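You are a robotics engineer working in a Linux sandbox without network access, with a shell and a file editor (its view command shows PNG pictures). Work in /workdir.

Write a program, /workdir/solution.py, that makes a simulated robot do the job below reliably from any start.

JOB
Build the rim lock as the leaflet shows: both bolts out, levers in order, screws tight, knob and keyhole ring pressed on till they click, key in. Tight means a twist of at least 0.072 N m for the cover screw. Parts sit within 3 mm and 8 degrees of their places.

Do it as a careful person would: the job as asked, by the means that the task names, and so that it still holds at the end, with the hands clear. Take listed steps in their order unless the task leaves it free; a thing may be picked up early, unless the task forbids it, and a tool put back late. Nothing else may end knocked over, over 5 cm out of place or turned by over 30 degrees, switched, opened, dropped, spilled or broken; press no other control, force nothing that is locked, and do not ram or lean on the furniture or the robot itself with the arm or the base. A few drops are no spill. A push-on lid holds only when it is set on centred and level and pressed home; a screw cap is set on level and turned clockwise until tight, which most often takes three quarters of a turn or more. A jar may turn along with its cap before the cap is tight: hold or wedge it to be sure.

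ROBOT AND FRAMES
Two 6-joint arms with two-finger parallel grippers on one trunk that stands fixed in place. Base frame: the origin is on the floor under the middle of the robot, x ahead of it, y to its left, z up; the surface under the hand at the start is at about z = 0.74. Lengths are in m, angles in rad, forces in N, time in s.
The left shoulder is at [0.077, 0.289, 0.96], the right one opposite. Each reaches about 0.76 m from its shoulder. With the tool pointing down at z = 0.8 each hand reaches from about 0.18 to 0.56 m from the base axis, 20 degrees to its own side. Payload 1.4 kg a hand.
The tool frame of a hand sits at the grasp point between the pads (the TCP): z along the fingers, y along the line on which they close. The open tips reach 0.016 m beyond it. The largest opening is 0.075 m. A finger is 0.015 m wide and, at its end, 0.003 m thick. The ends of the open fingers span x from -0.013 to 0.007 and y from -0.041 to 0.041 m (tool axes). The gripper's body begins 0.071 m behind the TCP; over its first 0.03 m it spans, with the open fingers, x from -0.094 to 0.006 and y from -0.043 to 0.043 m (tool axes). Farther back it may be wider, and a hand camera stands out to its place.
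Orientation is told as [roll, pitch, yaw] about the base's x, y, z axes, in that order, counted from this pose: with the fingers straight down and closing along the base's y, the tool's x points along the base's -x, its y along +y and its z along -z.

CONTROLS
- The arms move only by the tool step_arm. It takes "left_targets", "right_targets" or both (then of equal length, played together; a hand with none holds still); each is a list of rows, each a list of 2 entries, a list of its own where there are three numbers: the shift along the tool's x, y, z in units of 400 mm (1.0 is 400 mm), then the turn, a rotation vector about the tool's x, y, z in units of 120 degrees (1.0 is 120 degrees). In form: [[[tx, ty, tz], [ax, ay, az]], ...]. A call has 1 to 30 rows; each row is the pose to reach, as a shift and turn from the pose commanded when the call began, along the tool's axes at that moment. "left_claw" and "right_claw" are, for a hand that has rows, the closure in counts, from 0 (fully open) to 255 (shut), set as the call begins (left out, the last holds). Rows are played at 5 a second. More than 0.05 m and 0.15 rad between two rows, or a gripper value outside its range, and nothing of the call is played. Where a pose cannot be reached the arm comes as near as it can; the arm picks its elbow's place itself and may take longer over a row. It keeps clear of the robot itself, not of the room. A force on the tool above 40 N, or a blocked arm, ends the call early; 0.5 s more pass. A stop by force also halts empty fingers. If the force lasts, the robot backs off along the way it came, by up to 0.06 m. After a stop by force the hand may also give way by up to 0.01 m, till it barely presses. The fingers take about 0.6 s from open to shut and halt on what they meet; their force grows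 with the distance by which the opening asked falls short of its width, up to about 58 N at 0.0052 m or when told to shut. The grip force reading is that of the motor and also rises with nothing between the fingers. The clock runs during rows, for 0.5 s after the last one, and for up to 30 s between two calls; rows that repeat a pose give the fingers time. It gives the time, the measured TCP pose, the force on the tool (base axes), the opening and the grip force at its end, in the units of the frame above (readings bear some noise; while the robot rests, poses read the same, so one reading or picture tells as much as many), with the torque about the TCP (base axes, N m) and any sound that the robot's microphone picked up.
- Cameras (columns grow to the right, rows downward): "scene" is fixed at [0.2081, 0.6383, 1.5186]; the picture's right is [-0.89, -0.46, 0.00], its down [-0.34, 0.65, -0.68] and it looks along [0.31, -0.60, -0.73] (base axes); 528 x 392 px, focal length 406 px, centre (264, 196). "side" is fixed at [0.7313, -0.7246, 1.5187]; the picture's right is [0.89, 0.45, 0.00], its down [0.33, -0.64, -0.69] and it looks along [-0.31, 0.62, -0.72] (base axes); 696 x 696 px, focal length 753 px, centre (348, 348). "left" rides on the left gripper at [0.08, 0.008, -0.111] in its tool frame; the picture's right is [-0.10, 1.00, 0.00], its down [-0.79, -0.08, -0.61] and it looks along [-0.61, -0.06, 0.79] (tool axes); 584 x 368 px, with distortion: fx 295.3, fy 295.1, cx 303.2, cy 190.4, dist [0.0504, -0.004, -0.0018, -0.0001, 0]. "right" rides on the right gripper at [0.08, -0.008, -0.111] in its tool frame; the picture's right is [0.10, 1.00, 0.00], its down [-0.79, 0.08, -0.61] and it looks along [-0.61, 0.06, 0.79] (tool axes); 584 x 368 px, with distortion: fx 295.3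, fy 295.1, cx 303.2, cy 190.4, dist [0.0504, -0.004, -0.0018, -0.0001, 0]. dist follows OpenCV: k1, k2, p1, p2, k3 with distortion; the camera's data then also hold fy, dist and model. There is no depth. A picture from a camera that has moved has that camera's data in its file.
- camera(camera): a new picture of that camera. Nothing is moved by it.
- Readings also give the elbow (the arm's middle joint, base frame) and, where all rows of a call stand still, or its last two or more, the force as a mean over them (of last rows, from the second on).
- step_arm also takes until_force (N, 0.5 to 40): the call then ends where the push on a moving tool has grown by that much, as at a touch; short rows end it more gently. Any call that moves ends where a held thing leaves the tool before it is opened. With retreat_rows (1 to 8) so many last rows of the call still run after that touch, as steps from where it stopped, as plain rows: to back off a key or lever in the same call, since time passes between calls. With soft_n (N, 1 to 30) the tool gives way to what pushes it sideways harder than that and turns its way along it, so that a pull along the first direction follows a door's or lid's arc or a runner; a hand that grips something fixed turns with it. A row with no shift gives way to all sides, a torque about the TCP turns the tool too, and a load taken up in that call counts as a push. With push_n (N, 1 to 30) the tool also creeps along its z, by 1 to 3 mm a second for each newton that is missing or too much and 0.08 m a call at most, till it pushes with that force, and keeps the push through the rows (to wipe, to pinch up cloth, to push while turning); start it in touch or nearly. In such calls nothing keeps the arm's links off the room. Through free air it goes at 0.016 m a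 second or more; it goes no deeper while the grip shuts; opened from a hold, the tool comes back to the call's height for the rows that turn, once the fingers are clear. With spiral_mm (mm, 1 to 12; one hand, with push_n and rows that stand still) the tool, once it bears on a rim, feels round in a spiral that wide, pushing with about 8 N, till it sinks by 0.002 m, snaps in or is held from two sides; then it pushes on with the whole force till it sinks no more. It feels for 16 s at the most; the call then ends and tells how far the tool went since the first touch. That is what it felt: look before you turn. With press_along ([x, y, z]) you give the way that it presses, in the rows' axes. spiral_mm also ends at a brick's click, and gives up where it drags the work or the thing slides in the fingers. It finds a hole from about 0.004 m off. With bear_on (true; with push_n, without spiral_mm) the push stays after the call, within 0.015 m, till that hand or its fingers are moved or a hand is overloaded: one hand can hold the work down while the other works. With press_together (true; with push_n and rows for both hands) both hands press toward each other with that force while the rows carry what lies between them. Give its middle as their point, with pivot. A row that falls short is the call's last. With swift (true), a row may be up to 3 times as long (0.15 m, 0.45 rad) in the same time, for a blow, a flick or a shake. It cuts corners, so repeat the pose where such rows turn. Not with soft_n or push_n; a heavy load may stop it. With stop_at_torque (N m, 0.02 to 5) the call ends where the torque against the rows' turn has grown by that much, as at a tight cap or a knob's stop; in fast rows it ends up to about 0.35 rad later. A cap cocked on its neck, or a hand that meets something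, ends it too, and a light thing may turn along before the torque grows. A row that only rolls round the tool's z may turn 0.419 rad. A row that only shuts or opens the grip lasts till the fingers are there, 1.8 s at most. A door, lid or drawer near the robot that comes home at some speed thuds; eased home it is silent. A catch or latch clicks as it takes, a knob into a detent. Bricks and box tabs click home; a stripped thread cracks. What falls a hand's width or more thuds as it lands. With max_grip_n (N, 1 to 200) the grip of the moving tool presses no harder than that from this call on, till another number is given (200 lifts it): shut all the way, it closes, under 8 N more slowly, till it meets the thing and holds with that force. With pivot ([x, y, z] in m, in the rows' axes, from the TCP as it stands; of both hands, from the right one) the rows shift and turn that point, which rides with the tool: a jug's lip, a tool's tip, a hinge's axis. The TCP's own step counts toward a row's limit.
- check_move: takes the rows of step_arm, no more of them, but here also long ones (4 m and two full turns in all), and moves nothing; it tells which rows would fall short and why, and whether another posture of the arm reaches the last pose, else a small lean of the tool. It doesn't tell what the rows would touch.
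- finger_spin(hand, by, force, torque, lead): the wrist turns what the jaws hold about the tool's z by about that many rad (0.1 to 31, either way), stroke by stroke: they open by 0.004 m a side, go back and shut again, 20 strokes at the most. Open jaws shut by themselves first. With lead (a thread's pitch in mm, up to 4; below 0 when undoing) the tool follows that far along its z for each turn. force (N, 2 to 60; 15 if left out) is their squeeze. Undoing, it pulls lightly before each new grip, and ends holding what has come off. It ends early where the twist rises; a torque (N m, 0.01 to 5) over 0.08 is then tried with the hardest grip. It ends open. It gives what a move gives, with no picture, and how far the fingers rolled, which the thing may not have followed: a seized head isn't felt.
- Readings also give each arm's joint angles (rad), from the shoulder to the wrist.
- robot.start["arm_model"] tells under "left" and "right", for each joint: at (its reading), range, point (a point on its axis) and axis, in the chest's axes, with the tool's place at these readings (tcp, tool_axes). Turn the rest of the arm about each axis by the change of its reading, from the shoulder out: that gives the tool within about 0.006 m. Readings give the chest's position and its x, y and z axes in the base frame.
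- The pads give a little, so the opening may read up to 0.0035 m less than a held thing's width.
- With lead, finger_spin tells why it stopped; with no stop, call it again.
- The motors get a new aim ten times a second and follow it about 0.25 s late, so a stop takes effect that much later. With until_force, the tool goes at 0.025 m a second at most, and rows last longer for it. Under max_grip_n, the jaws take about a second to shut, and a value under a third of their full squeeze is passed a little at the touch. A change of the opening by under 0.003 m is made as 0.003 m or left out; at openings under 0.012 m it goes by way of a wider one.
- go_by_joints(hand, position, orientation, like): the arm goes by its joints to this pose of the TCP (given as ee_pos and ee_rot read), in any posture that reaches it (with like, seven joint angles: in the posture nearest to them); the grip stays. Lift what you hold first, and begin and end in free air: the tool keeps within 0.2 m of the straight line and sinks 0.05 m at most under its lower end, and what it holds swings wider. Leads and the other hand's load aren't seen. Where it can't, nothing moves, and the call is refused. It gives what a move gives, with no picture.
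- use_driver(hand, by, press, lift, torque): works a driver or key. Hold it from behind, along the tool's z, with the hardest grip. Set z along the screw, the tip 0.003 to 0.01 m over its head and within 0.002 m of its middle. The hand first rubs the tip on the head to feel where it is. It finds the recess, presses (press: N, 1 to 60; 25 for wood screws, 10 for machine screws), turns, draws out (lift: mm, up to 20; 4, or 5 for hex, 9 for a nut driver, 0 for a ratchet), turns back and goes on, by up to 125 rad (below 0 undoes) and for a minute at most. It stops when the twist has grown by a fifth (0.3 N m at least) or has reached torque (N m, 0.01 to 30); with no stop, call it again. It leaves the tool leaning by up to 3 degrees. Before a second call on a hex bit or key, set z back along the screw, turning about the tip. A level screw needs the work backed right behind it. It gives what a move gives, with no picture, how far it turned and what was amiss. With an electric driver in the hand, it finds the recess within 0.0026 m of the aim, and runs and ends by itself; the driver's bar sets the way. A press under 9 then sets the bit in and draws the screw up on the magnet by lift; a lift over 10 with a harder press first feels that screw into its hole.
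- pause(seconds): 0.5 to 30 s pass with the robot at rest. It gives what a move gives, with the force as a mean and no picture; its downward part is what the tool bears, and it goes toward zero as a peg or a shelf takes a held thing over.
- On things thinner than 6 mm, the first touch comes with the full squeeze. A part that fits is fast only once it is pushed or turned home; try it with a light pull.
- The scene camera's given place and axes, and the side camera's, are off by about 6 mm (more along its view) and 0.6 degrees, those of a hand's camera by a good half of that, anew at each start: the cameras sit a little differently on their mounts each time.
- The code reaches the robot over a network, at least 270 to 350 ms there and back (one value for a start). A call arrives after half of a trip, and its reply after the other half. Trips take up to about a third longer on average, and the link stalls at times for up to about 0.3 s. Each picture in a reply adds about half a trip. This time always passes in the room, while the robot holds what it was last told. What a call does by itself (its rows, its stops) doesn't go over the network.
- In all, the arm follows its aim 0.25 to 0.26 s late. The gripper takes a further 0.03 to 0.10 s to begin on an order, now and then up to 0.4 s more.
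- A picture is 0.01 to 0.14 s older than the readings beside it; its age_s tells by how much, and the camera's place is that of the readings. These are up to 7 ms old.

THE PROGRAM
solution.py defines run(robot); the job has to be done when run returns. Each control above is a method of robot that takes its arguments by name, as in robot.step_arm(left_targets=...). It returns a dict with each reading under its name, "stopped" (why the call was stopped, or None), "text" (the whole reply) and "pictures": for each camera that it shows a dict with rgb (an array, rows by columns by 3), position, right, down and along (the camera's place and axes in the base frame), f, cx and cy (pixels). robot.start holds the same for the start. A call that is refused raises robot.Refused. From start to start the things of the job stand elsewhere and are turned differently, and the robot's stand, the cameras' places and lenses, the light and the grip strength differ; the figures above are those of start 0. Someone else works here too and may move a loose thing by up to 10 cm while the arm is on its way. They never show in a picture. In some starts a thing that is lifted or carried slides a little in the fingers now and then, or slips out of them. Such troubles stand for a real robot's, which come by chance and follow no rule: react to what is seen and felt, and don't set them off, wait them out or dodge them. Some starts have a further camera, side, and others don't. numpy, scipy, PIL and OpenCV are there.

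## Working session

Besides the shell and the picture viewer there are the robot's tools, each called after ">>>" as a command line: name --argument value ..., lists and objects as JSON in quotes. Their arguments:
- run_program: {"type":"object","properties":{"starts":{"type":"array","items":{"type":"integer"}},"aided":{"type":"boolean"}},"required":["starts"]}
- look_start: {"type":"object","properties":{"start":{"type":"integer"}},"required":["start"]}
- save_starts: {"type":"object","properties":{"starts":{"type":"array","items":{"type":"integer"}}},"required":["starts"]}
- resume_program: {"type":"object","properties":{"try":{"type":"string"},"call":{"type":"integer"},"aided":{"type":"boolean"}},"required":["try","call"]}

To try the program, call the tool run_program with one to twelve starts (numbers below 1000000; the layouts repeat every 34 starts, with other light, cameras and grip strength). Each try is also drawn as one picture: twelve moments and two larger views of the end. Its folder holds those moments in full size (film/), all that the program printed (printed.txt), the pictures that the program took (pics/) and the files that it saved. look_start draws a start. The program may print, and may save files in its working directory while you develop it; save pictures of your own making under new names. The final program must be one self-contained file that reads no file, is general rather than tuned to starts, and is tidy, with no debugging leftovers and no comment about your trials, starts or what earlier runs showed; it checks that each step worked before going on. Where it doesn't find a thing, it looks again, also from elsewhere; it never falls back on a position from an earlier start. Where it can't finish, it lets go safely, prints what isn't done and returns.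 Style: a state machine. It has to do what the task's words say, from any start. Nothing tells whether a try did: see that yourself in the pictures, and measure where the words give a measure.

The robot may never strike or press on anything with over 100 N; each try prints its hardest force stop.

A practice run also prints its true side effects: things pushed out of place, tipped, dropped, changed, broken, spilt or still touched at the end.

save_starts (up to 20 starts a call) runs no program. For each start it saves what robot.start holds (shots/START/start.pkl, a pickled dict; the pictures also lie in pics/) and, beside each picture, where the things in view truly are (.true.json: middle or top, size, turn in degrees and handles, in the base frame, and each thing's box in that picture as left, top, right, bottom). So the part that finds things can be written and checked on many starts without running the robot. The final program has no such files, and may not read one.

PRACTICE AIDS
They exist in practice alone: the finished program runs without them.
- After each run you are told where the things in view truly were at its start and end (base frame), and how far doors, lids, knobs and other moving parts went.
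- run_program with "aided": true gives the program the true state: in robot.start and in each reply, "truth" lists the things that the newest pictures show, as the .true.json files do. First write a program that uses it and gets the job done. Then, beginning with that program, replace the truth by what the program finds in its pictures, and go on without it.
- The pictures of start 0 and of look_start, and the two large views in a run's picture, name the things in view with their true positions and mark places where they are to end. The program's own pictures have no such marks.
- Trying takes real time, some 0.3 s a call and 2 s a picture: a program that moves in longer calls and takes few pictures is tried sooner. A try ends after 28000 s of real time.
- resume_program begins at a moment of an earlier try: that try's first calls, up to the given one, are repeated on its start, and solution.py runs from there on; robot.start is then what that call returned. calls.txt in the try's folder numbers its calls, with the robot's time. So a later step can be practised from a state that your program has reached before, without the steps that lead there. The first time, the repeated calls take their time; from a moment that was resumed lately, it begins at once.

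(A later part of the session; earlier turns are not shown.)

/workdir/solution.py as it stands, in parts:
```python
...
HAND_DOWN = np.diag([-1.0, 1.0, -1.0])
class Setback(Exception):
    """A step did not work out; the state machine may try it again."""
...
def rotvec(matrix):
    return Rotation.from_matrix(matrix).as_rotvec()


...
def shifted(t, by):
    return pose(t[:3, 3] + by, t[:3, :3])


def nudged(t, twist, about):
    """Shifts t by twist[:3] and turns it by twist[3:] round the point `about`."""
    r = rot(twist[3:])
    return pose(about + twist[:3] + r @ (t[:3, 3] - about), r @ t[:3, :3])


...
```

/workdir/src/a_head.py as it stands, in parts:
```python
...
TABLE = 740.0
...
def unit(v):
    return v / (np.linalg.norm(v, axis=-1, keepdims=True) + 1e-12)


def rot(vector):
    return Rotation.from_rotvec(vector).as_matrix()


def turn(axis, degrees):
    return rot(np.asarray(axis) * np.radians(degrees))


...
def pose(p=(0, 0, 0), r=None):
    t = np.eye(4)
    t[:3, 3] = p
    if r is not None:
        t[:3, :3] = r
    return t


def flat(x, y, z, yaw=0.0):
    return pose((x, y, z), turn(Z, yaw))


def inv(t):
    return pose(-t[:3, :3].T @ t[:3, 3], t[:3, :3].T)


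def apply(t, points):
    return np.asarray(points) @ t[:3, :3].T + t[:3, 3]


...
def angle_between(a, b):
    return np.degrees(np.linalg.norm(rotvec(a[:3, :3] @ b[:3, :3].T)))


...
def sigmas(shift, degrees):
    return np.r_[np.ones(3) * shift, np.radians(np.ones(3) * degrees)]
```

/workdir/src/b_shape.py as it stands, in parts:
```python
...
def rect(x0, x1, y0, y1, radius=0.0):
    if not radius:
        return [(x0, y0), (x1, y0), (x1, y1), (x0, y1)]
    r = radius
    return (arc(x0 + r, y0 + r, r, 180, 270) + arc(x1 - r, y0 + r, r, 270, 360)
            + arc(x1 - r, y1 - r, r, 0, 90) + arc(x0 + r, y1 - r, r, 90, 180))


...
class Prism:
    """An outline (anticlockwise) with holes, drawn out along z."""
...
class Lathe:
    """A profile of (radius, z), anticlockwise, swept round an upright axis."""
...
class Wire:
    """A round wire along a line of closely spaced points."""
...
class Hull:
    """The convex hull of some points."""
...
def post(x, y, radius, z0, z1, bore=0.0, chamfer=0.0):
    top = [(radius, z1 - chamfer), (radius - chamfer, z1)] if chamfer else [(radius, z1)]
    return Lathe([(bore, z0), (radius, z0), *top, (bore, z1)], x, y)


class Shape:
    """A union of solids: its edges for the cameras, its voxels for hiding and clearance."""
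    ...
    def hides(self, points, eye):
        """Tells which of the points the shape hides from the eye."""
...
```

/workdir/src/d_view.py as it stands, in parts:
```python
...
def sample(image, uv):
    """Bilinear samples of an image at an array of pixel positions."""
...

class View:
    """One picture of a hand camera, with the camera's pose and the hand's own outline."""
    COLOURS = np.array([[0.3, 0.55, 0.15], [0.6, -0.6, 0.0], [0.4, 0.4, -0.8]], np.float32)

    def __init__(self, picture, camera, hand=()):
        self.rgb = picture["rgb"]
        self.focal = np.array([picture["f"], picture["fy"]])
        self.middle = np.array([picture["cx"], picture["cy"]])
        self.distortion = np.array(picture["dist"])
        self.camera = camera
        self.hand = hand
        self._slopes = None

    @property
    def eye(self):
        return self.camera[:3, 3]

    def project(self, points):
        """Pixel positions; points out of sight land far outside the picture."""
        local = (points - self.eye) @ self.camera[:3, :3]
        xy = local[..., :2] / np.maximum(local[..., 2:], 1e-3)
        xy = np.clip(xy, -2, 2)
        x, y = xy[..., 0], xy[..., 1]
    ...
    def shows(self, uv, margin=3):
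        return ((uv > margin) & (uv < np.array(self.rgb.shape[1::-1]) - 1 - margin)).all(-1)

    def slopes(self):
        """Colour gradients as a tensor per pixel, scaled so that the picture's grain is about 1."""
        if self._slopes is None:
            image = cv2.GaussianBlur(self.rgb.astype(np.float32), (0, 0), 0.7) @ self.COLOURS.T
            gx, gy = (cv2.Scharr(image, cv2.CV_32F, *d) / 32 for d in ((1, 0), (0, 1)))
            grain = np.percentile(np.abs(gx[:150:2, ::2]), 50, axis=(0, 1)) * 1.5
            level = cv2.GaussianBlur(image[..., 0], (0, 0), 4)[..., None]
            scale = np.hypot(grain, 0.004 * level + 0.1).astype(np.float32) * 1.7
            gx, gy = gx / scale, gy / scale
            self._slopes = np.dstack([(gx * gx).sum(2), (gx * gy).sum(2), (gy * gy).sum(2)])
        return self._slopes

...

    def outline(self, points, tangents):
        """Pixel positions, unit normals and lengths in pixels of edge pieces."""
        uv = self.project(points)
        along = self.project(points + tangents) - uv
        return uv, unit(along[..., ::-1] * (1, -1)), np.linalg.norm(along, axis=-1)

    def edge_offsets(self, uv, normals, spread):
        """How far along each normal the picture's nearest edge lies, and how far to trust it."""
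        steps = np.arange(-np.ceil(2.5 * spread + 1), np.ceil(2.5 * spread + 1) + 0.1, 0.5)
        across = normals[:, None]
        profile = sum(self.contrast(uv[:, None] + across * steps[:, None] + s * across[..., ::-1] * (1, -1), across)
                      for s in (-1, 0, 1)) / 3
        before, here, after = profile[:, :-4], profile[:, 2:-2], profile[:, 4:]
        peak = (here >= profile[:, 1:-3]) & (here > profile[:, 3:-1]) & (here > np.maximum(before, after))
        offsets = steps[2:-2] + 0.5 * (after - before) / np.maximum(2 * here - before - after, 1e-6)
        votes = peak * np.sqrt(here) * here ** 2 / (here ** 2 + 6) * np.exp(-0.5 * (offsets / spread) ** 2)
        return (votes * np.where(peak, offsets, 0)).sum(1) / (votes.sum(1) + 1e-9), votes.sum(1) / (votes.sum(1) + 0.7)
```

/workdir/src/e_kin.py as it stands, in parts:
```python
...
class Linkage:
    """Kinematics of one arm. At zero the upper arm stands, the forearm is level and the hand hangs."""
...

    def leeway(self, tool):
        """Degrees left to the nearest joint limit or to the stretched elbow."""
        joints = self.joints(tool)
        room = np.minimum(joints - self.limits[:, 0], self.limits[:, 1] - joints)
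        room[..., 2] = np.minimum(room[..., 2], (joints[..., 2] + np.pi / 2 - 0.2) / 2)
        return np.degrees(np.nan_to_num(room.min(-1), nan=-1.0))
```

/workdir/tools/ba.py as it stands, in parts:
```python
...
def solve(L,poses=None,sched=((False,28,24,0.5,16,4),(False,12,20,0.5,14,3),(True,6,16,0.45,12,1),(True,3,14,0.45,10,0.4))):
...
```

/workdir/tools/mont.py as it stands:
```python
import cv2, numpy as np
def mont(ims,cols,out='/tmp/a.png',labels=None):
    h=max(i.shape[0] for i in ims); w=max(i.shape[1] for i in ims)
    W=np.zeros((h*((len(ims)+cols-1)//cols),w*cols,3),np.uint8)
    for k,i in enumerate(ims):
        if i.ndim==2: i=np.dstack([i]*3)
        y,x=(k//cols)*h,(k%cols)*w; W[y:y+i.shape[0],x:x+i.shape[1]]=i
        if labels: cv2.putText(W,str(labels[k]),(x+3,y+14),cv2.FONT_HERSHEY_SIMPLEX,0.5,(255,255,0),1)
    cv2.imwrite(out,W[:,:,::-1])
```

View /tmp/a.png

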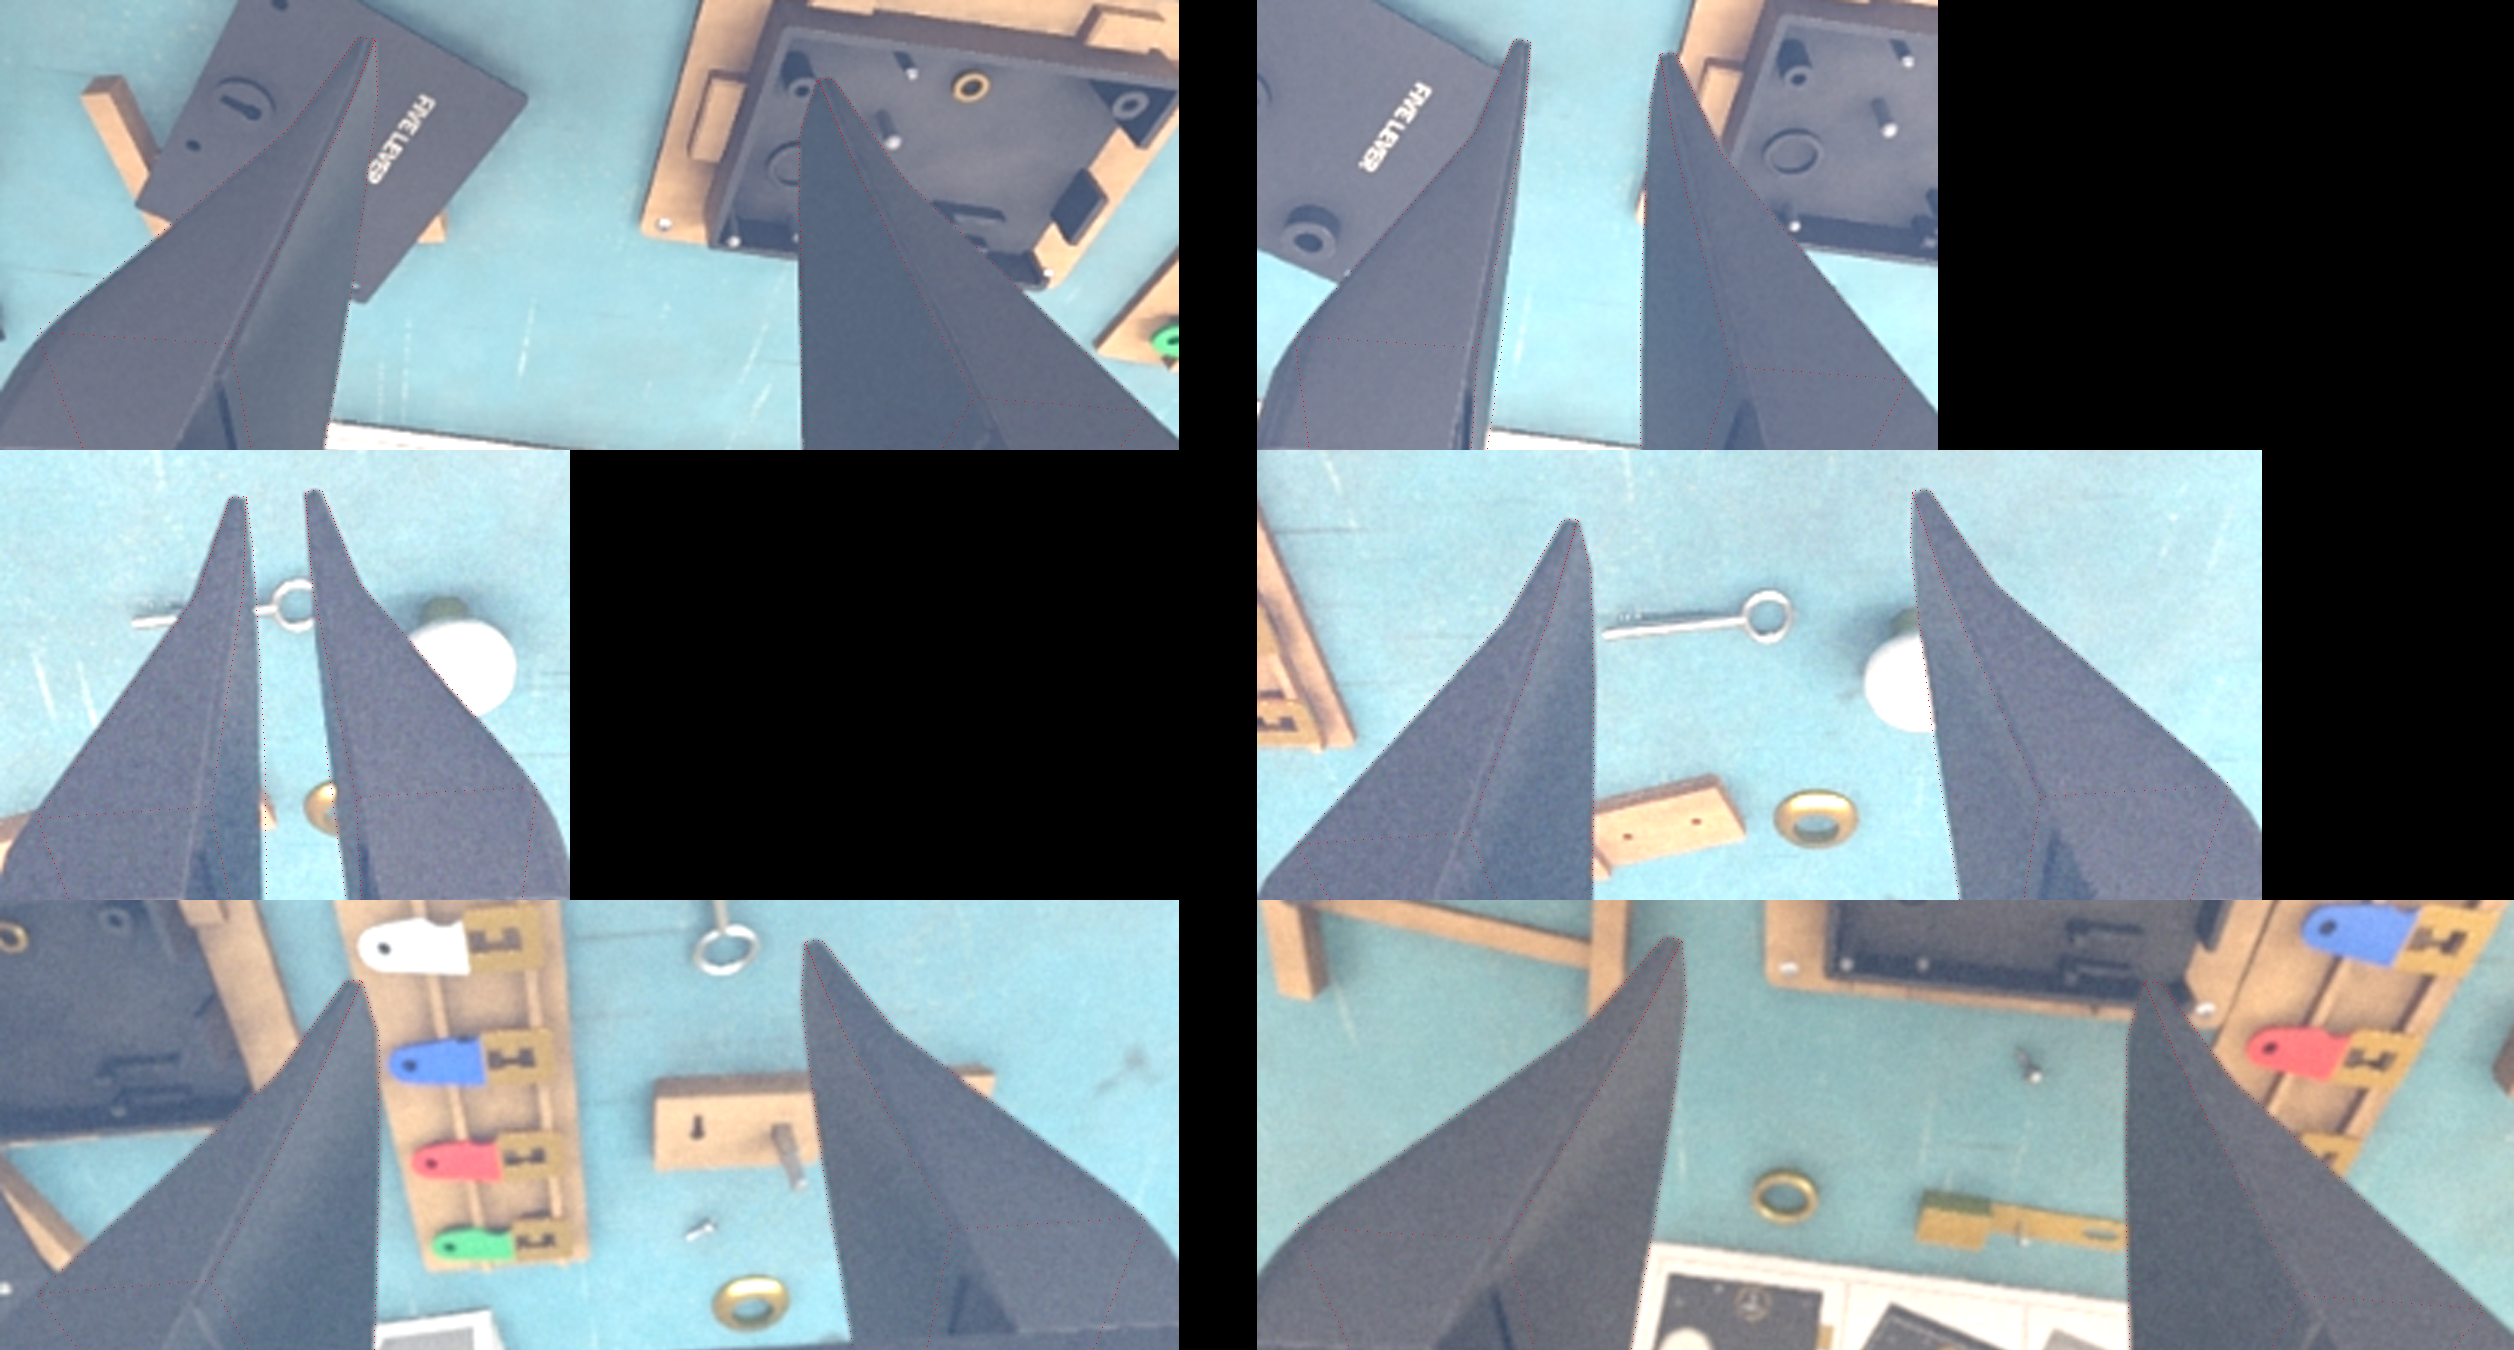

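```bash
cd /workdir; cat > src/c_shapes.py <<'E'

# ---------------------------------------------------------------- the things on the bench
# The case's frame has its origin on the table, x toward the bolts and y toward the keyhole.

PIVOT, HUB, KEYHOLE, RING_SEAT = (-18, 12), (-44, -18), (8, 33), (8, 37)
SCREW_HOLES, DOWELS = ((-60, 30), (58, 43)), ((-26, 46), (-66, -46))
LATCH_LINE, FLOOR, RIM, LID = -38, 12, 31, 34


def case_shape():
    wall = (arc(73, 54, 2, 0, 90) + arc(-73, 54, 2, 90, 180) + arc(-73, -54, 2, 180, 270) + arc(73, -54, 2, 270, 360)
            + [(75, -48.9), (71, -48.9), (71, -52), (-71, -52), (-71, 52), (71, 52), (71, 24.9), (75, 24.9)])
    solids = [Prism(rect(-100, 100, -75, 75, 5), 0, 8), box(-89, -77, -20, 20, 8, 16),
              Prism(rect(-75, 75, -56, 56, 2), 8, FLOOR), Prism(wall, FLOOR, RIM), box(71, 75, -27.1, -0.9, FLOOR, RIM),
              post(*PIVOT, 2.7, FLOOR, 30.5, chamfer=0.6), post(-35.6, -48, 2, FLOOR, 26),
              post(*KEYHOLE, 6, FLOOR, 17, bore=3.9), post(*HUB, 12, FLOOR, 16, bore=10)]
    solids += [post(*xy, 5.9, FLOOR, RIM, bore=2.7) for xy in SCREW_HOLES]
    solids += [post(*xy, 2.4, FLOOR, 35.2, chamfer=0.6) for xy in DOWELS]
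    for s in (1, -1):
        solids += [box(x, x + 24, *sorted((s * 57.4, s * 70.2)), 8, 16) for x in (-64, 40)]
        solids += [box(26, 50, *sorted((LATCH_LINE + s * 6.8, LATCH_LINE + s * 10)), FLOOR, 19.5),
                   box(20, 26, *sorted((LATCH_LINE + s * 5.4, LATCH_LINE + s * 10)), FLOOR, 27)]
    return Shape(*solids)


def cover_shape():
    keyhole = arc(*KEYHOLE, 3.95, 127, 413) + [(10.4, 45.6), (5.6, 45.6)]
    holes = [arc(*xy, 3.1) for xy in SCREW_HOLES + DOWELS] + [keyhole, arc(*HUB, 6.25)]
    return Shape(Prism(rect(-75, 75, -56, 56, 2), 0, 3, holes), post(*HUB, 11.9, 3, 14.5, bore=6.25),
                 Prism(arc(*RING_SEAT, 11.9), 3, 7.2, [keyhole]))


def lever_shape():
    outline = (arc(0, 0, 9.5, 98, 262) + [(32.5, -14)] + arc(61, -11, 3, 270, 360) + arc(61, 11, 3, 0, 90)
               + [(33.5, 14), (30, 10.2), (26.5, 9.2), (23, 10.2), (20.3, 12.3)])
    return Shape(Prism(outline, 0, 3, [arc(0, 0, 3.35), rect(34.3, 41.8, -5.6, 5.6), rect(48.3, 56, -5.6, 5.6)]))


def key_shape():
    a = np.linspace(0, 2 * np.pi, 76)
    return Shape(post(0, 0, 3, 0, 63), box(-1.5, 1.5, 0, 11, 5.7, 17.7),
                 Wire(np.c_[14.2 * np.sin(a), 0 * a, 73.5 - 9.7 * np.cos(a)], 1.8))


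def knob_shape():
    a = np.radians(np.linspace(-90, 90, 25))
    return Shape(post(0, 0, 11.2, 0, 30), Lathe(np.c_[24.4 * np.cos(a), 32.3 + 16 * np.sin(a)]))


def finger_shape(side):
    """One finger with its pad at y = 0; the sections are z, x from, x to, y from, y to."""
    sections = [(16, -6.8, 5.1, 0, 2.8), (-11.6, -27.1, 6.3, 0, 6.7), (-50, -63.5, 6.3, 3, 22.5)]
    corners = [[(x, side * y, z) for x in (x0, x1) for y in (y0, y1)] for z, x0, x1, y0, y1 in sections]
    return Shape(*[Hull(a + b) for a, b in zip(corners, corners[1:])])


CASE, COVER, LEVER, KEY, KNOB = case_shape(), cover_shape(), lever_shape(), key_shape(), knob_shape()
RACK = Shape(box(-18, 72, -145, 145, 0, 6), box(14.8, 19.2, -140, 140, 6, 14), box(55, 59.5, -140, 140, 6, 14))
STAND = Shape(box(-60, 20, -22, 22, 0, 18), box(20, 100.5, -22, 22, 0, 11))
DEADBOLT = Shape(Prism(rect(-9.5, 70.5, -10, 10), 0, 3, [arc(0, 0, 3.6, 90, 270) + arc(13.5, 0, 3.6, -90, 90)]),
                 box(70.5, 106.6, -12, 12, 0, 16), box(49.8, 53.8, -2, 2, 3, 19))
LATCH = Shape(box(0, 5.2, -5, 5, 0, 15.5), box(5.2, 110.5, -5, 5, 0, 3.5),
              Prism([(110.5, -10), (132.4, -10), (144.5, 6), (144.5, 10), (110.5, 10)], 0, 16))
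FOLLOWER = Shape(post(0, 0, 8.9, 0, 18, bore=7), Prism(arc(0, 0, 8), 0, 18, [rect(-4.5, 4.5, -4.5, 4.5)]),
                 box(8, 31, -3.5, 3.5, 7, 12))
SPRING = Shape(post(0, 0, 6, -13.5, 13.5))
SCREW = Shape(post(0, 0, 2.45, 0, 14), post(0, 0, 4.4, 14, 17.8, chamfer=0.6))
SPINDLE = Shape(box(-4, 4, -4, 4, 0, 34), post(0, 0, 3.85, 34, 54, chamfer=1))
ROSE = Shape(Lathe([(12.45, 0), (23, 0), (23, 2.2), (20.9, 4.9), (17, 7.2), (12.45, 7.6)]))
RING = Shape(post(0, 0, 16, 0, 9, bore=12.7))
FINGERS = {side: finger_shape(side) for side in (1, -1)}
PALM = Shape(box(-94, 9, -46, 46, -100, -50))
E
cat > src/d_fit.py <<'E'

def twist_about(frame, twist):
    """The motion, in the base frame, of a twist given in the axes of `frame`."""
    return frame @ pose(twist[:3], rot(twist[3:])) @ inv(frame)


def pixel_motion(view, points, frame):
    """How the points' pixels move with each of the six parts of a twist."""
    axes = frame[:3, :3].T
    moves = [*axes, *np.cross(axes[:, None], points - frame[:3, 3])]
    uv = view.project(points)
    return np.stack([(view.project(points + 1e-3 * move) - uv) * 1e3 for move in moves], -1)


class Match:
    """Lays a shape's edges over those in some pictures."""

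    def __init__(self, views, shape, others=(), cue="shade"):
        self.views, self.shape, self.others, self.cue = views, shape, others, cue

    def _edges(self, where, most):
        """For each picture, up to `most` of the visible edge pieces in the shape's own frame."""
        for view in self.views:
            points, tangents = view.visible_edges(self.shape, where, self.others, most)
            if len(points) > 5:
                yield view, points, tangents

    def search(self, guess, frame, *ranges):
        """The best of the poses on a grid of twists (six ranges, in mm and degrees) about `frame`."""
        twists = np.array(list(itertools.product(*ranges))) * sigmas(1, 1)
        total = -1e-4 * np.linalg.norm(twists, axis=1)
        for view, points, tangents in self._edges(guess, 500):
            points, tangents = apply(guess, points), tangents @ guess[:3, :3].T
            uv, normals, lengths = view.outline(points, tangents)
            motion = pixel_motion(view, points, frame).reshape(-1, 6)
            for chunk in np.array_split(np.arange(len(twists)), len(twists) // 2000 + 1):
                moved = uv + (twists[chunk] @ motion.T).reshape(len(chunk), -1, 2)
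                contrast = view.contrast(moved, normals, self.cue, coarse=True)
                total[chunk] += (contrast / (contrast + 2)) @ np.minimum(lengths, 1.5)
        return twist_about(frame, twists[total.argmax()]) @ guess

    def refine(self, guess, frame, doubt, spreads=(2.5, 1.5, 1, 0.7, 0.7)):
        """Least-squares pose near the guess; `doubt` holds the guess's spread in the axes of `frame`."""
        twist, where = np.zeros(6), guess
        for step, spread in enumerate(spreads):
            if step in (0, len(spreads) - 2):
                edges = list(self._edges(where, 2500))
            normal, pull = np.diag(doubt ** -2.0), -twist / doubt ** 2
            for view, points, tangents in edges:
                points = apply(where, points)
                uv, normals, lengths = view.outline(points, tangents @ where[:3, :3].T)
                offsets, trust = view.edge_offsets(uv, normals, spread, self.cue)
                rows = np.einsum("nik,ni->nk", pixel_motion(view, points, frame), normals)
                weights = trust * np.minimum(lengths, 1.5) / (2 + spread ** 2)
                normal += (rows.T * weights) @ rows
                pull += rows.T @ (weights * offsets)
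            twist += np.linalg.solve(normal, pull * (1.5 if step < len(spreads) - 1 else 1))
            where = twist_about(frame, twist) @ guess
        return where

    def score(self, where):
        """The share, from 0 to 1, of the shape's visible edges that the pictures bear out."""
        found, expected = 0.0, 15.0
        for view, points, tangents in self._edges(where, 1500):
            uv, normals, lengths = view.outline(apply(where, points), tangents @ where[:3, :3].T)
            found += view.edge_offsets(uv, normals, 0.7, self.cue)[1] @ np.minimum(lengths, 1.5)
            expected += np.minimum(lengths, 1.5).sum()
        return found / expected
E
python - <<'E'
s=open('/workdir/src/d_view.py').read()
a=s.index('class View:'); b=s.index('    @property\n    def eye')
s=s[:a]+'''class View:
    """One picture of a hand camera, with the camera's pose and the hand's own shapes in its frame."""
    COLOURS = np.array([[0.3, 0.55, 0.15], [0.6, -0.6, 0.0], [0.4, 0.4, -0.8]], np.float32)

    def __init__(self, picture, camera, hand=()):
        self.rgb = picture["rgb"]
        self.focal = np.array([picture["f"], picture["fy"]])
        self.middle = np.array([picture["cx"], picture["cy"]]) - 0.5
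        self.distortion = np.array(picture["dist"])
        self.camera = camera
        self.hand = hand
        self._slopes = {}

'''+s[b:]
a=s.index('    def slopes(self)'); b=s.index('    def outline')
s=s[:a]+'''    def tints(self, blur):
        """Log of brightness, of green over red and of blue over green at each pixel."""
        r, g, b = np.moveaxis(np.log(cv2.GaussianBlur(self.rgb.astype(np.float32), (0, 0), blur) + 8), -1, 0)
        return np.dstack([(r + g + b) / 3, g - r, b - g])

    def slopes(self, cue, coarse):
        """Gradients as a tensor per pixel, scaled so that the picture's grain is about 1.

        The cue "shade" takes brightness and colour, "tint" only the table's green, which
        passes over the highlights on steel.
        """
        if (cue, coarse) not in self._slopes:
            if cue == "shade":
                image = cv2.GaussianBlur(self.rgb.astype(np.float32), (0, 0), 0.7) @ self.COLOURS.T
                least = 0.004 * cv2.GaussianBlur(image[..., 0], (0, 0), 4)[..., None] + 0.1
            else:
                image, least = self.tints(0.9)[..., 1:] * np.float32([1, 0]), 0.002
            gx, gy = (cv2.Scharr(image, cv2.CV_32F, *d) / 32 for d in ((1, 0), (0, 1)))
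            scale = np.hypot(1.5 * np.median(np.abs(gx[:150:2, ::2]), axis=(0, 1)), least).astype(np.float32) * 1.7
            gx, gy = gx / scale, gy / scale
            tensor = np.dstack([(gx * gx).sum(2), (gx * gy).sum(2), (gy * gy).sum(2)])
            if coarse:
                tensor = cv2.GaussianBlur(tensor / (1 + (tensor[..., :1] + tensor[..., 2:]) / 30), (0, 0), 1.0)
            self._slopes[cue, coarse] = tensor
        return self._slopes[cue, coarse]

    def contrast(self, uv, normals, cue, coarse=False):
        """Strength of the edge that runs across each normal, less that of one along it."""
        xx, xy, yy = np.moveaxis(sample(self.slopes(cue, coarse), uv), -1, 0)
        u, v = np.moveaxis(normals.astype(np.float32), -1, 0)
        across = np.maximum(xx * (u * u) + xy * (2 * u * v) + yy * (v * v), 0)
        return np.maximum(np.sqrt(across) - np.sqrt(np.maximum(xx + yy - across, 0)), 0)

    def sees(self, points, things=()):
        """Tells which points lie in the picture, hidden neither by the hand nor by the things."""
        seen = self.shows(self.project(points))
        for shape, where in [*((s, self.camera @ t) for s, t in self.hand), *things]:
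            back = inv(where)
            seen[seen] = ~shape.hides(apply(back, points[seen]), apply(back, self.eye))
        return seen

    def visible_edges(self, shape, where, others=(), most=10000):
        """Points and tangents, in the shape's frame, of its edges that this picture shows."""
        rows = shape.edges(apply(inv(where), self.eye))
        rows = rows[::len(rows) // most + 1]
        probes = apply(where, rows[:, :3] + 0.5 * rows[:, 6:])
        rows = rows[self.sees(probes, [(shape, where), *others]) & (probes[:, 2] > TABLE - 3)]
        return rows[:, :3], rows[:, 3:6]

'''+s[b:]
s=s.replace("def edge_offsets(self, uv, normals, spread):","def edge_offsets(self, uv, normals, spread, cue):")
s=s.replace("""        profile = sum(self.contrast(uv[:, None] + across * steps[:, None] + s * across[..., ::-1] * (1, -1), across)
                      for s in (-1, 0, 1)) / 3""","""        line, along = uv[:, None] + across * steps[:, None], across[..., ::-1] * (1, -1)
        profile = sum(self.contrast(line + s * along, across, cue) for s in (-1, 0, 1)) / 3""")
open('/workdir/src/d_view.py','w').write(s)
E
mv src/d_fit.py src/d_wfit.py
cat > tools/lib.py <<'E'
import sys,pickle,time,glob,os
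sys.path.insert(0,'/workdir/tools')
for _f in sorted(glob.glob('/workdir/src/*.py')): exec(compile(open(_f).read(),_f,'exec'))
from mont import mont
np.set_printoptions(precision=2,suppress=True,linewidth=200)
def draw(v,items,z=3,pad=12,others=(),box=None):
    U=[v.project(apply(T,v.visible_edges(S,T,others)[0])) for S,T in items]; A=np.vstack(U+[v.project(apply(items[0][1],items[0][0].centre[None]))])
    B=A if box is None else np.array(box); a=np.clip(B.min(0)-pad,0,[570,355]).astype(int); b=np.maximum(B.max(0)+pad,a+10).astype(int)
    im=v.rgb[a[1]:b[1],a[0]:b[0]]; im=(255*np.clip(im/max(np.percentile(im,97),1),0,1)**.8).astype(np.uint8)
    if z>10: z=min(8,z/max(im.shape[:2]))
    im=cv2.resize(im,None,fx=z,fy=z,interpolation=cv2.INTER_CUBIC)
    for u in ((A-a+.5)*z-.5).round().astype(int):
        if 0<=u[0]<im.shape[1] and 0<=u[1]<im.shape[0]: im[u[1],u[0]]=(255,0,0)
    return im
E
cat > /tmp/t.py <<'E'
import sys,time; t0=time.time(); sys.path.insert(0,"/workdir/tools")
from lib import *
print('load',time.time()-t0)
L=pickle.load(open('/workdir/runs/006_start0/log.pkl','rb')); P=pickle.load(open('/workdir/runs/006_start0/poses.pkl','rb')); O=np.array([400,0,740.])
def view(i):
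    c,R=P[i]; v=View(L[i]['pic'],pose(O+(c*1000-O)*1.006+Z*1.1,R)); v.middle+=.5; return v
ims=[]
def test(S,T,idx,cue,rng=5):
    V=[view(i) for i in idx]; t=time.time(); m=Match(V,S,cue=cue); F=pose(apply(T,S.centre)); r=np.arange(-rng,rng+1)
    T=m.search(T,F,r,r,[0],[0],[0],np.arange(-12,13,4)); T=m.refine(T,F,sigmas(3,5)); print(cue,apply(T,S.centre),T[:3,2],m.score(T),time.time()-t)
    for v in V:
        m=Match([v],S,cue=cue); T1=m.refine(T,F,sigmas((3,3,.3),(1,1,5))); print('   ',apply(T1,S.centre)-apply(T,S.centre),angle_between(T1,T).round(1),m.score(T1).round(2))
    return [draw(v,[(S,T)],380) for v in V[:3]]
zz=unit(np.array([0,1,-.122])); yy=unit(-Z+zz*zz[2]); ims+=test(KEY,pose((519,217,751.5),np.c_[np.cross(yy,zz),yy,zz]),(35,36,37,41,42),'tint')
for cue in('shade','tint'):
  T=flat(345,-130,743.4,165)@pose(r=turn(X,80))@pose((0,0,-9)); i_=test(SCREW,T,(22,23,24),cue,8)
ims+=i_
ims+=test(SPRING,flat(378,-340,746,1)@pose(r=turn(Y,90)),(16,17,18),'tint')
t=time.time(); m=Match([view(1)],CASE); T=m.refine(flat(467,-150,740,89),pose((467,-150,760)),sigmas(10,3)); print(T[:3,3],m.score(T),time.time()-t)
mont(ims,3)
E
python /tmp/t.py
```

```text
load 1.208327054977417
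tint [517.57 258.89 744.01] [ 0.    1.   -0.08] 0.4947405928216006 0.22169089317321777
    [ 0.24 -0.02 -0.08] 1.6 0.51
    [ 0.27  0.62 -0.18] 1.5 0.38
    [-0.1  -0.27 -0.19] 0.5 0.54
    [-0.08 -0.02 -0.13] 0.7 0.56
    [0.16 0.01 0.02] 1.1 0.53
shade [ 347.55 -134.52  742.99] [-0.04  0.99  0.15] 0.31183754885029985 0.12668514251708984
    [-0.32 -0.23 -0.  ] 0.5 0.31
    [-0.19  0.07  0.01] 1.8 0.32
    [ 0.51  0.08 -0.02] 0.6 0.27
tint [ 349.58 -134.15  746.82] [0.07 0.98 0.16] 0.13895407211581012 0.11541247367858887
    [-0.14  0.75 -0.  ] 0.2 0.12
    [-0.33 -0.56  0.  ] 2.4 0.14
    [ 0.34 -0.18 -0.01] 0.1 0.17
tint [ 377.85 -341.3   744.11] [0.99 0.06 0.13] 0.2563226752381311 0.11016702651977539
    [ 0.79 -0.41 -0.03] 4.6 0.3
    [-0.17  0.1  -0.01] 1.4 0.22
    [-0.01 -0.15  0.  ] 6.0 0.28
[ 467.43 -150.58  740.36] 0.5566485403609543 0.04470682144165039
```

View /tmp/a.png

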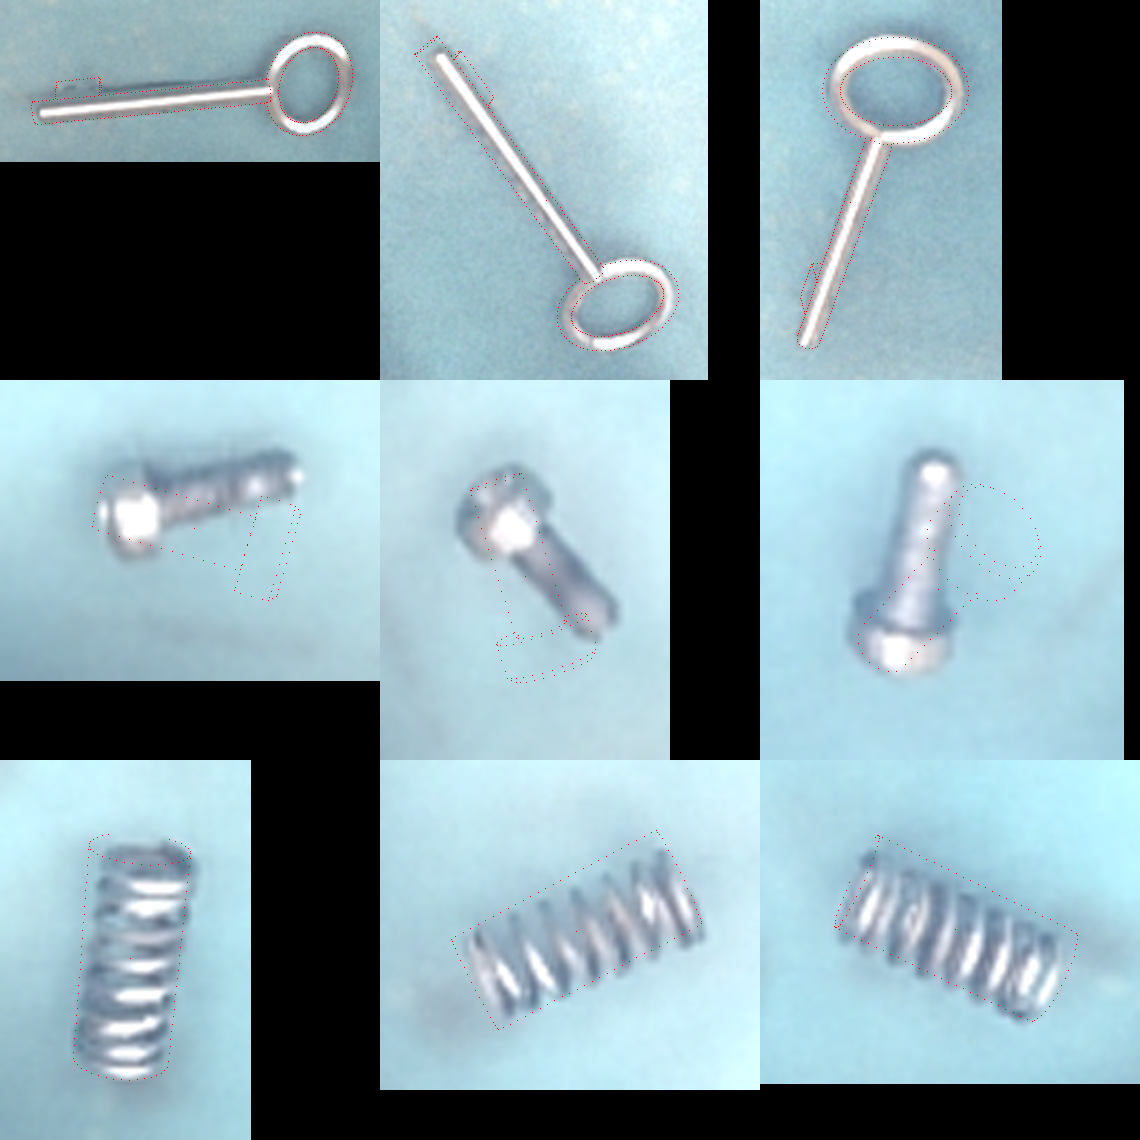

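```bash
cd /workdir; python tools/kinfit.py 2>&1 | grep -A1 '^1'; cat > src/f_arm.py <<'E'

# ---------------------------------------------------------------- one arm

def hand_points(opening):
    """Points on the fingers, palm, wrist and camera, in the tool's frame."""
    points = []
    for z in (16, 14, 11, 8, 4, 0, -5, -11, -18, -26, -37, -50):
        back, inner, outer = (np.interp(-z, (-16, 11.6, 50), v) for v in ((-6.8, -28, -66), (0, 0, 3), (2.8, 6.7, 23)))
        points += [(x, side * (opening / 2 + y), z) for x in np.linspace(back, 5.8, 5 if z > 6 else 7)
                   for y in (inner, outer) for side in (1, -1)]
    points += itertools.product(np.linspace(-94, 9, 6), np.linspace(-48, 48, 6), [-55])
    points += itertools.product((-94, -44, 9), (-48, 48), (-80, -105))
    points += itertools.product((-85, -44, -5), (-38, 38), (-140, -200))
    points += itertools.product((40, 74, 102), (-20, 20), (-104, -132))
    return np.array(points)


def glide(start, end, stride=30.0):
    """Evenly spaced poses on the straight way from start to end."""
    shift, swing = end[:3, 3] - start[:3, 3], rotvec(end[:3, :3] @ start[:3, :3].T)
    count = int(max(np.linalg.norm(shift) / stride, np.linalg.norm(swing) / 0.1)) + 1
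    return [nudged(start, np.r_[shift, swing] * k / count, start[:3, 3]) for k in range(1, count + 1)]


def camera_pose(picture):
    axes = np.array([picture["right"], picture["down"], picture["along"]]).T
    return pose(np.array(picture["position"]) * 1000, Rotation.from_matrix(axes).as_matrix())


class Arm:
    """Moves one hand in true coordinates and takes its pictures.

    The motors' readings are off by a constant angle and a little sag at each joint, and the
    camera sits a little off its mount. `errors` holds both once they have been measured.
    """
    SAFE_HEIGHT = TABLE + 115
    LAG = np.array([2.2, 4.3, 1.5, 1.0, 3.7, 3.3]) / 1000
    ERROR_DOUBT = np.r_[np.radians([2.0] * 6), [4e-5] * 4, sigmas(4, 0.5)]

    def __init__(self, robot, side):
        self.robot, self.side = robot, side
        self.sign = 1 if side == "left" else -1
        self.linkage = Linkage(robot.start["arm_model"][side], np.array(robot.start["chest position"]))
        self.take(robot.start)
        self.aim, self.aim_known = self.reading, False
        self.mount = inv(self.reading) @ camera_pose(robot.start["pictures"][side])
        self.eye = self.mount
        self.errors = np.zeros(len(self.ERROR_DOUBT))
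        self.load = np.zeros((0, 3))

    def take(self, reply):
        """Keeps the readings of a reply."""
        orientation = Rotation.from_euler("xyz", reply[f"{self.side}_ee_rot"]).as_matrix() @ HAND_DOWN
        self.reading = pose(np.array(reply[f"{self.side}_ee_pos"]) * 1000, orientation)
        self.opening = reply[f"{self.side}_opening"] * 1000
        self.reply = reply

    # ---- readings and true poses

    def camera(self, reading, errors):
        joints = self.linkage.joints(reading)
        frames = self.linkage.frames(joints)
        weight = apply(reading, (-44, 0, -110))
        levers = [np.cross(f[:3, k], f[:3, 3] - weight)[2] for f, k in zip(frames[1:5], Linkage.AXES[1:5])]
        joints += errors[:6] + np.r_[0, errors[6:10] * levers, 0]
        return self.linkage.tool(joints) @ self.mount @ pose(errors[10:13], rot(errors[13:]))

    def true_pose(self, reading):
        return self.camera(reading, self.errors) @ inv(self.eye)

    @property
    def tool(self):
        return self.true_pose(self.reading)

    def rough_joints(self, tools):
        flange = tools @ self.eye @ inv(self.mount @ pose(self.errors[10:13], rot(self.errors[13:])))
        return self.linkage.joints(flange) - self.errors[:6]

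    def leeway(self, tools):
        return self.linkage.leeway(self.rough_joints(tools))

    def reading_for(self, tool):
        if self.leeway(tool) < -3:
            raise Setback(f"a pose is out of the {self.side} arm's reach")
        reading = self.linkage.tool(self.rough_joints(tool))
        return reading @ inv(self.true_pose(reading)) @ tool

    # ---- moves

    def play(self, aims, **options):
        """Commands a row of poses, given as the motors read them."""
        for first in range(0, len(aims), 30):
            chunk = aims[first:first + 30]
            steps = [inv(self.aim) @ aim for aim in chunk]
            rows = [[list(s[:3, 3] / 400), list(np.degrees(rotvec(s[:3, :3])) / 120)] for s in steps]
            self.take(self.robot.step_arm(**{f"{self.side}_targets": rows}, **options))
            self.aim = chunk[-1]
            if self.reply["stopped"]:
                self.aim, self.aim_known = self.reading, False
                raise Setback(self.reply["stopped"])

    def move(self, target, stride=15.0):
        """Goes straight to a pose, aiming past it by as much as the joints' friction holds back."""
        joints = self.linkage.joints(self.reading_for(target))
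        lead = self.LAG * np.tanh((joints - self.linkage.joints(self.reading)) / 0.004)
        self.play(glide(self.aim, self.linkage.tool(joints + np.nan_to_num(lead)), stride))

    def settle(self, target, within=1.0, point=(0, 0, 0), tries=8):
        """Corrects the aim until a point of the tool lies that near its place."""
        wanted = self.reading_for(target)
        for _ in range(tries):
            now = apply(self.reading, point)
            miss, swing = apply(wanted, point) - now, rotvec(wanted[:3, :3] @ self.reading[:3, :3].T)
            if np.linalg.norm(miss * (1, 1, 0.6)) < within and np.linalg.norm(swing) < 0.008:
                break
            self.play(glide(self.aim, nudged(self.aim, np.r_[0.8 * miss, 0.5 * swing], now), 5.0))

    def raised(self, reading):
        """The pose straight above at which the hand and its load clear everything on the bench."""
        lowest = apply(reading, np.vstack([hand_points(0), self.load]))[:, 2].min()
        return shifted(reading, Z * max(0.0, self.SAFE_HEIGHT - lowest))

    def climb(self, reading):
        """Joint angles on the way up from a pose; the wrist gives way where it meets a limit."""
        way = [self.linkage.joints(reading)]
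        for higher in glide(reading, self.raised(reading), 20.0):
            joints = self.linkage.joints(higher)
            if np.isfinite(joints).all():
                way.append(joints)
        return np.clip(way, self.linkage.limits[:, 0] + 0.02, self.linkage.limits[:, 1] - 0.02)

    def travel(self, target):
        """Goes up, across and down to a pose in free air."""
        up, down = self.climb(self.reading), self.climb(self.reading_for(target))
        across = np.linspace(up[-1], down[-1], int(np.abs(down[-1] - up[-1]).max() / 0.07) + 2)
        if not self.aim_known:
            self.follow(self.linkage.tool(up))
            self.regain_aim()
            up = up[-1:]
        self.follow([*self.linkage.tool(up[1:]), *map(self.raised, self.linkage.tool(across[1:-1])),
                     *self.linkage.tool(down[::-1])])

    def follow(self, poses):
        self.play([aim for a, b in zip([self.aim, *poses], poses) for aim in glide(a, b, 40.0)])

    def regain_aim(self):
        """Commands an absolute pose, so that the relative rows count from a known one."""
        angles = Rotation.from_matrix(self.aim[:3, :3] @ HAND_DOWN).as_euler("xyz")
        self.take(self.robot.go_by_joints(hand=self.side, position=list(self.aim[:3, 3] / 1000),
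                                          orientation=list(angles)))
        self.aim_known = True

    def set_opening(self, width, force=200):
        claw = int(np.clip(round(255 * (1 - width / 75)), 0, 255))
        self.play([self.aim] * 4, max_grip_n=force, **{f"{self.side}_claw": claw})

    def park(self):
        self.travel(pose((230, self.sign * 400, 960), turn(Z, self.sign * 20) @ HAND_DOWN))

    # ---- pictures

    def fingers(self):
        return [(FINGERS[side], pose((0, side * self.opening / 2, 0))) for side in (1, -1)]

    def look(self):
        self.take(self.robot.pause(seconds=0.5))
        picture = self.robot.camera(camera=self.side)["pictures"][self.side]
        view = View(picture, self.camera(self.reading, self.errors),
                    [(shape, inv(self.eye) @ where) for shape, where in [*self.fingers(), (PALM, pose())]])
        view.reading = self.reading
        return view
E
python - <<'E'
s=open('/workdir/src/e_kin.py').read()
s=s.replace('''    def leeway(self, tool):
        """Degrees left to the nearest joint limit or to the stretched elbow."""
        joints = self.joints(tool)
''','''    def leeway(self, joints):
        """Degrees left to the nearest joint limit or to the stretched elbow."""
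''')
open('/workdir/src/e_kin.py','w').write(s)
E
cat src/*.py > solution.py; cat >> solution.py <<'E'
import pickle
def run(robot):
    LOG=[]; arms=[Arm(robot,s) for s in('left','right')]; arms[0].park()
    for arm in arms[::-1]:
        for x,y,z,yaw,tilt in [(230,420,950,0,0),(350,420,950,0,0),(470,420,950,0,0),(560,400,940,0,15),(420,520,950,75,0),(420,370,950,75,0),(420,220,950,75,0),(560,130,940,15,20),(450,130,950,0,0),(340,130,950,0,0),(230,130,950,0,0),(420,50,950,-60,0),(420,200,950,-75,0),(420,350,950,-75,0)]:
            T=pose((x,arm.sign*y,z),turn(Z,-arm.sign*yaw)@turn(Y,-tilt)@HAND_DOWN)
            if arm.leeway(T)<3: print('skip',x,y); continue
            arm.travel(T); v=arm.look(); LOG.append((arm.side,robot_pic(v),v.reading,arm.opening))
        arm.park()
    pickle.dump((robot.start,LOG),open('log.pkl','wb'))
def robot_pic(v): return dict(rgb=v.rgb,f=v.focal[0],fy=v.focal[1],cx=v.middle[0]+.5,cy=v.middle[1]+.5,dist=v.distortion)
E
```

```text
1 rms mm [0.33 0.46 0.6 ] deg [0.41 0.16 0.12]
 off [-0.66 -1.79  1.27  0.31  0.97 -2.5 ] comp [ 0.    0.06 -0.08  0.27  0.21 -0.03] mount [ 6.61 -4.32 -2.88] [ 0.25  0.1  -0.21] g [  1.36   5.85 -15.1    0.    -1.44]
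--
1 rms mm [0.43 0.56 0.81] deg [0.3  0.11 0.12]
 off [ 0.4  -0.79  0.7  -1.36 -1.89  1.08] comp [-0.    0.02  0.    0.06  0.08 -0.05] mount [ 7.21 -2.82 -2.1 ] [ 0.22  0.15 -0.46] g [  8.44  10.06 -11.97   0.     4.3 ]
```

>>> run_program --starts '[9]'

```text
start 9: the program ran to its end; ended at 121 s after 67 calls; force stops 0; side effects: none; picture: runs/011_start9/film.png
truly, at the start (base frame, m): brass deadbolt middle [0.554, -0.054, 0.749], turned 92.0 degrees; red lock lever middle [0.553, 0.09, 0.755], turned -90.0 degrees; yellow lock lever middle [0.379, 0.09, 0.755], turned -90.0 degrees; green lock lever middle [0.611, 0.09, 0.755], turned -90.0 degrees; blue lock lever middle [0.495, 0.09, 0.755], turned -90.0 degrees; white lock lever middle [0.437, 0.09, 0.755], turned -90.0 degrees; bevelled brass bolt middle [0.297, -0.055, 0.748], turned 117.0 degrees; brass follower middle [0.423, -0.517, 0.749], turned -83.0 degrees; black lock cover middle [0.463, -0.339, 0.758], turned -179.0 degrees; square spindle middle [0.499, 0.259, 0.771], turned -109.0 degrees; brass knob rose middle [0.301, 0.082, 0.744], turned -169.0 degrees; long bit key middle [0.319, 0.207, 0.743], turned 40.0 degrees; cover screw middle [0.608, -0.083, 0.744], turned -37.0 degrees; cover screw middle [0.408, 0.176, 0.743], turned 160.0 degrees; white china knob middle [0.717, 0.206, 0.764], turned 106.0 degrees; brass keyhole ring middle [0.499, -0.228, 0.744], turned 167.0 degrees
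truly, at the end (base frame, m): brass deadbolt middle [0.554, -0.054, 0.749], turned 92.0 degrees; red lock lever middle [0.553, 0.09, 0.755], turned -90.0 degrees; yellow lock lever middle [0.379, 0.09, 0.755], turned -90.0 degrees; green lock lever middle [0.611, 0.09, 0.755], turned -90.0 degrees; blue lock lever middle [0.495, 0.09, 0.755], turned -90.0 degrees; white lock lever middle [0.437, 0.09, 0.755], turned -90.0 degrees; bevelled brass bolt middle [0.297, -0.055, 0.748], turned 117.0 degrees; brass follower middle [0.423, -0.517, 0.749], turned -83.0 degrees; black lock cover middle [0.463, -0.339, 0.758], turned -179.0 degrees; square spindle middle [0.499, 0.259, 0.771], turned -109.0 degrees; brass knob rose middle [0.301, 0.082, 0.744], turned -169.0 degrees; long bit key middle [0.319, 0.207, 0.743], turned 40.0 degrees; cover screw middle [0.608, -0.083, 0.744], turned -37.0 degrees; cover screw middle [0.408, 0.176, 0.743], turned 160.0 degrees; white china knob middle [0.717, 0.206, 0.764], turned 106.0 degrees; brass keyhole ring middle [0.499, -0.228, 0.744], turned 167.0 degrees
skip 470 420
skip 560 400
skip 560 130
skip 450 130
skip 470 420
skip 560 400
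skip 560 130
skip 450 130
```

```bash
cd /workdir; sed -i 's/\[4e-5\] \* 4/5e-5, 8e-5, 2e-4, 2e-4/' src/f_arm.py; cat > /tmp/t.py <<'E'
import sys; sys.path.insert(0,"/workdir/tools")
from lib import *
st,L=pickle.load(open('/workdir/runs/011_start9/log.pkl','rb'))
mont([cv2.resize(l[1]['rgb'],None,fx=.66,fy=.66,interpolation=cv2.INTER_AREA) for l in L],4,labels=range(99))
E
python /tmp/t.py
```

```text
(no output)
```

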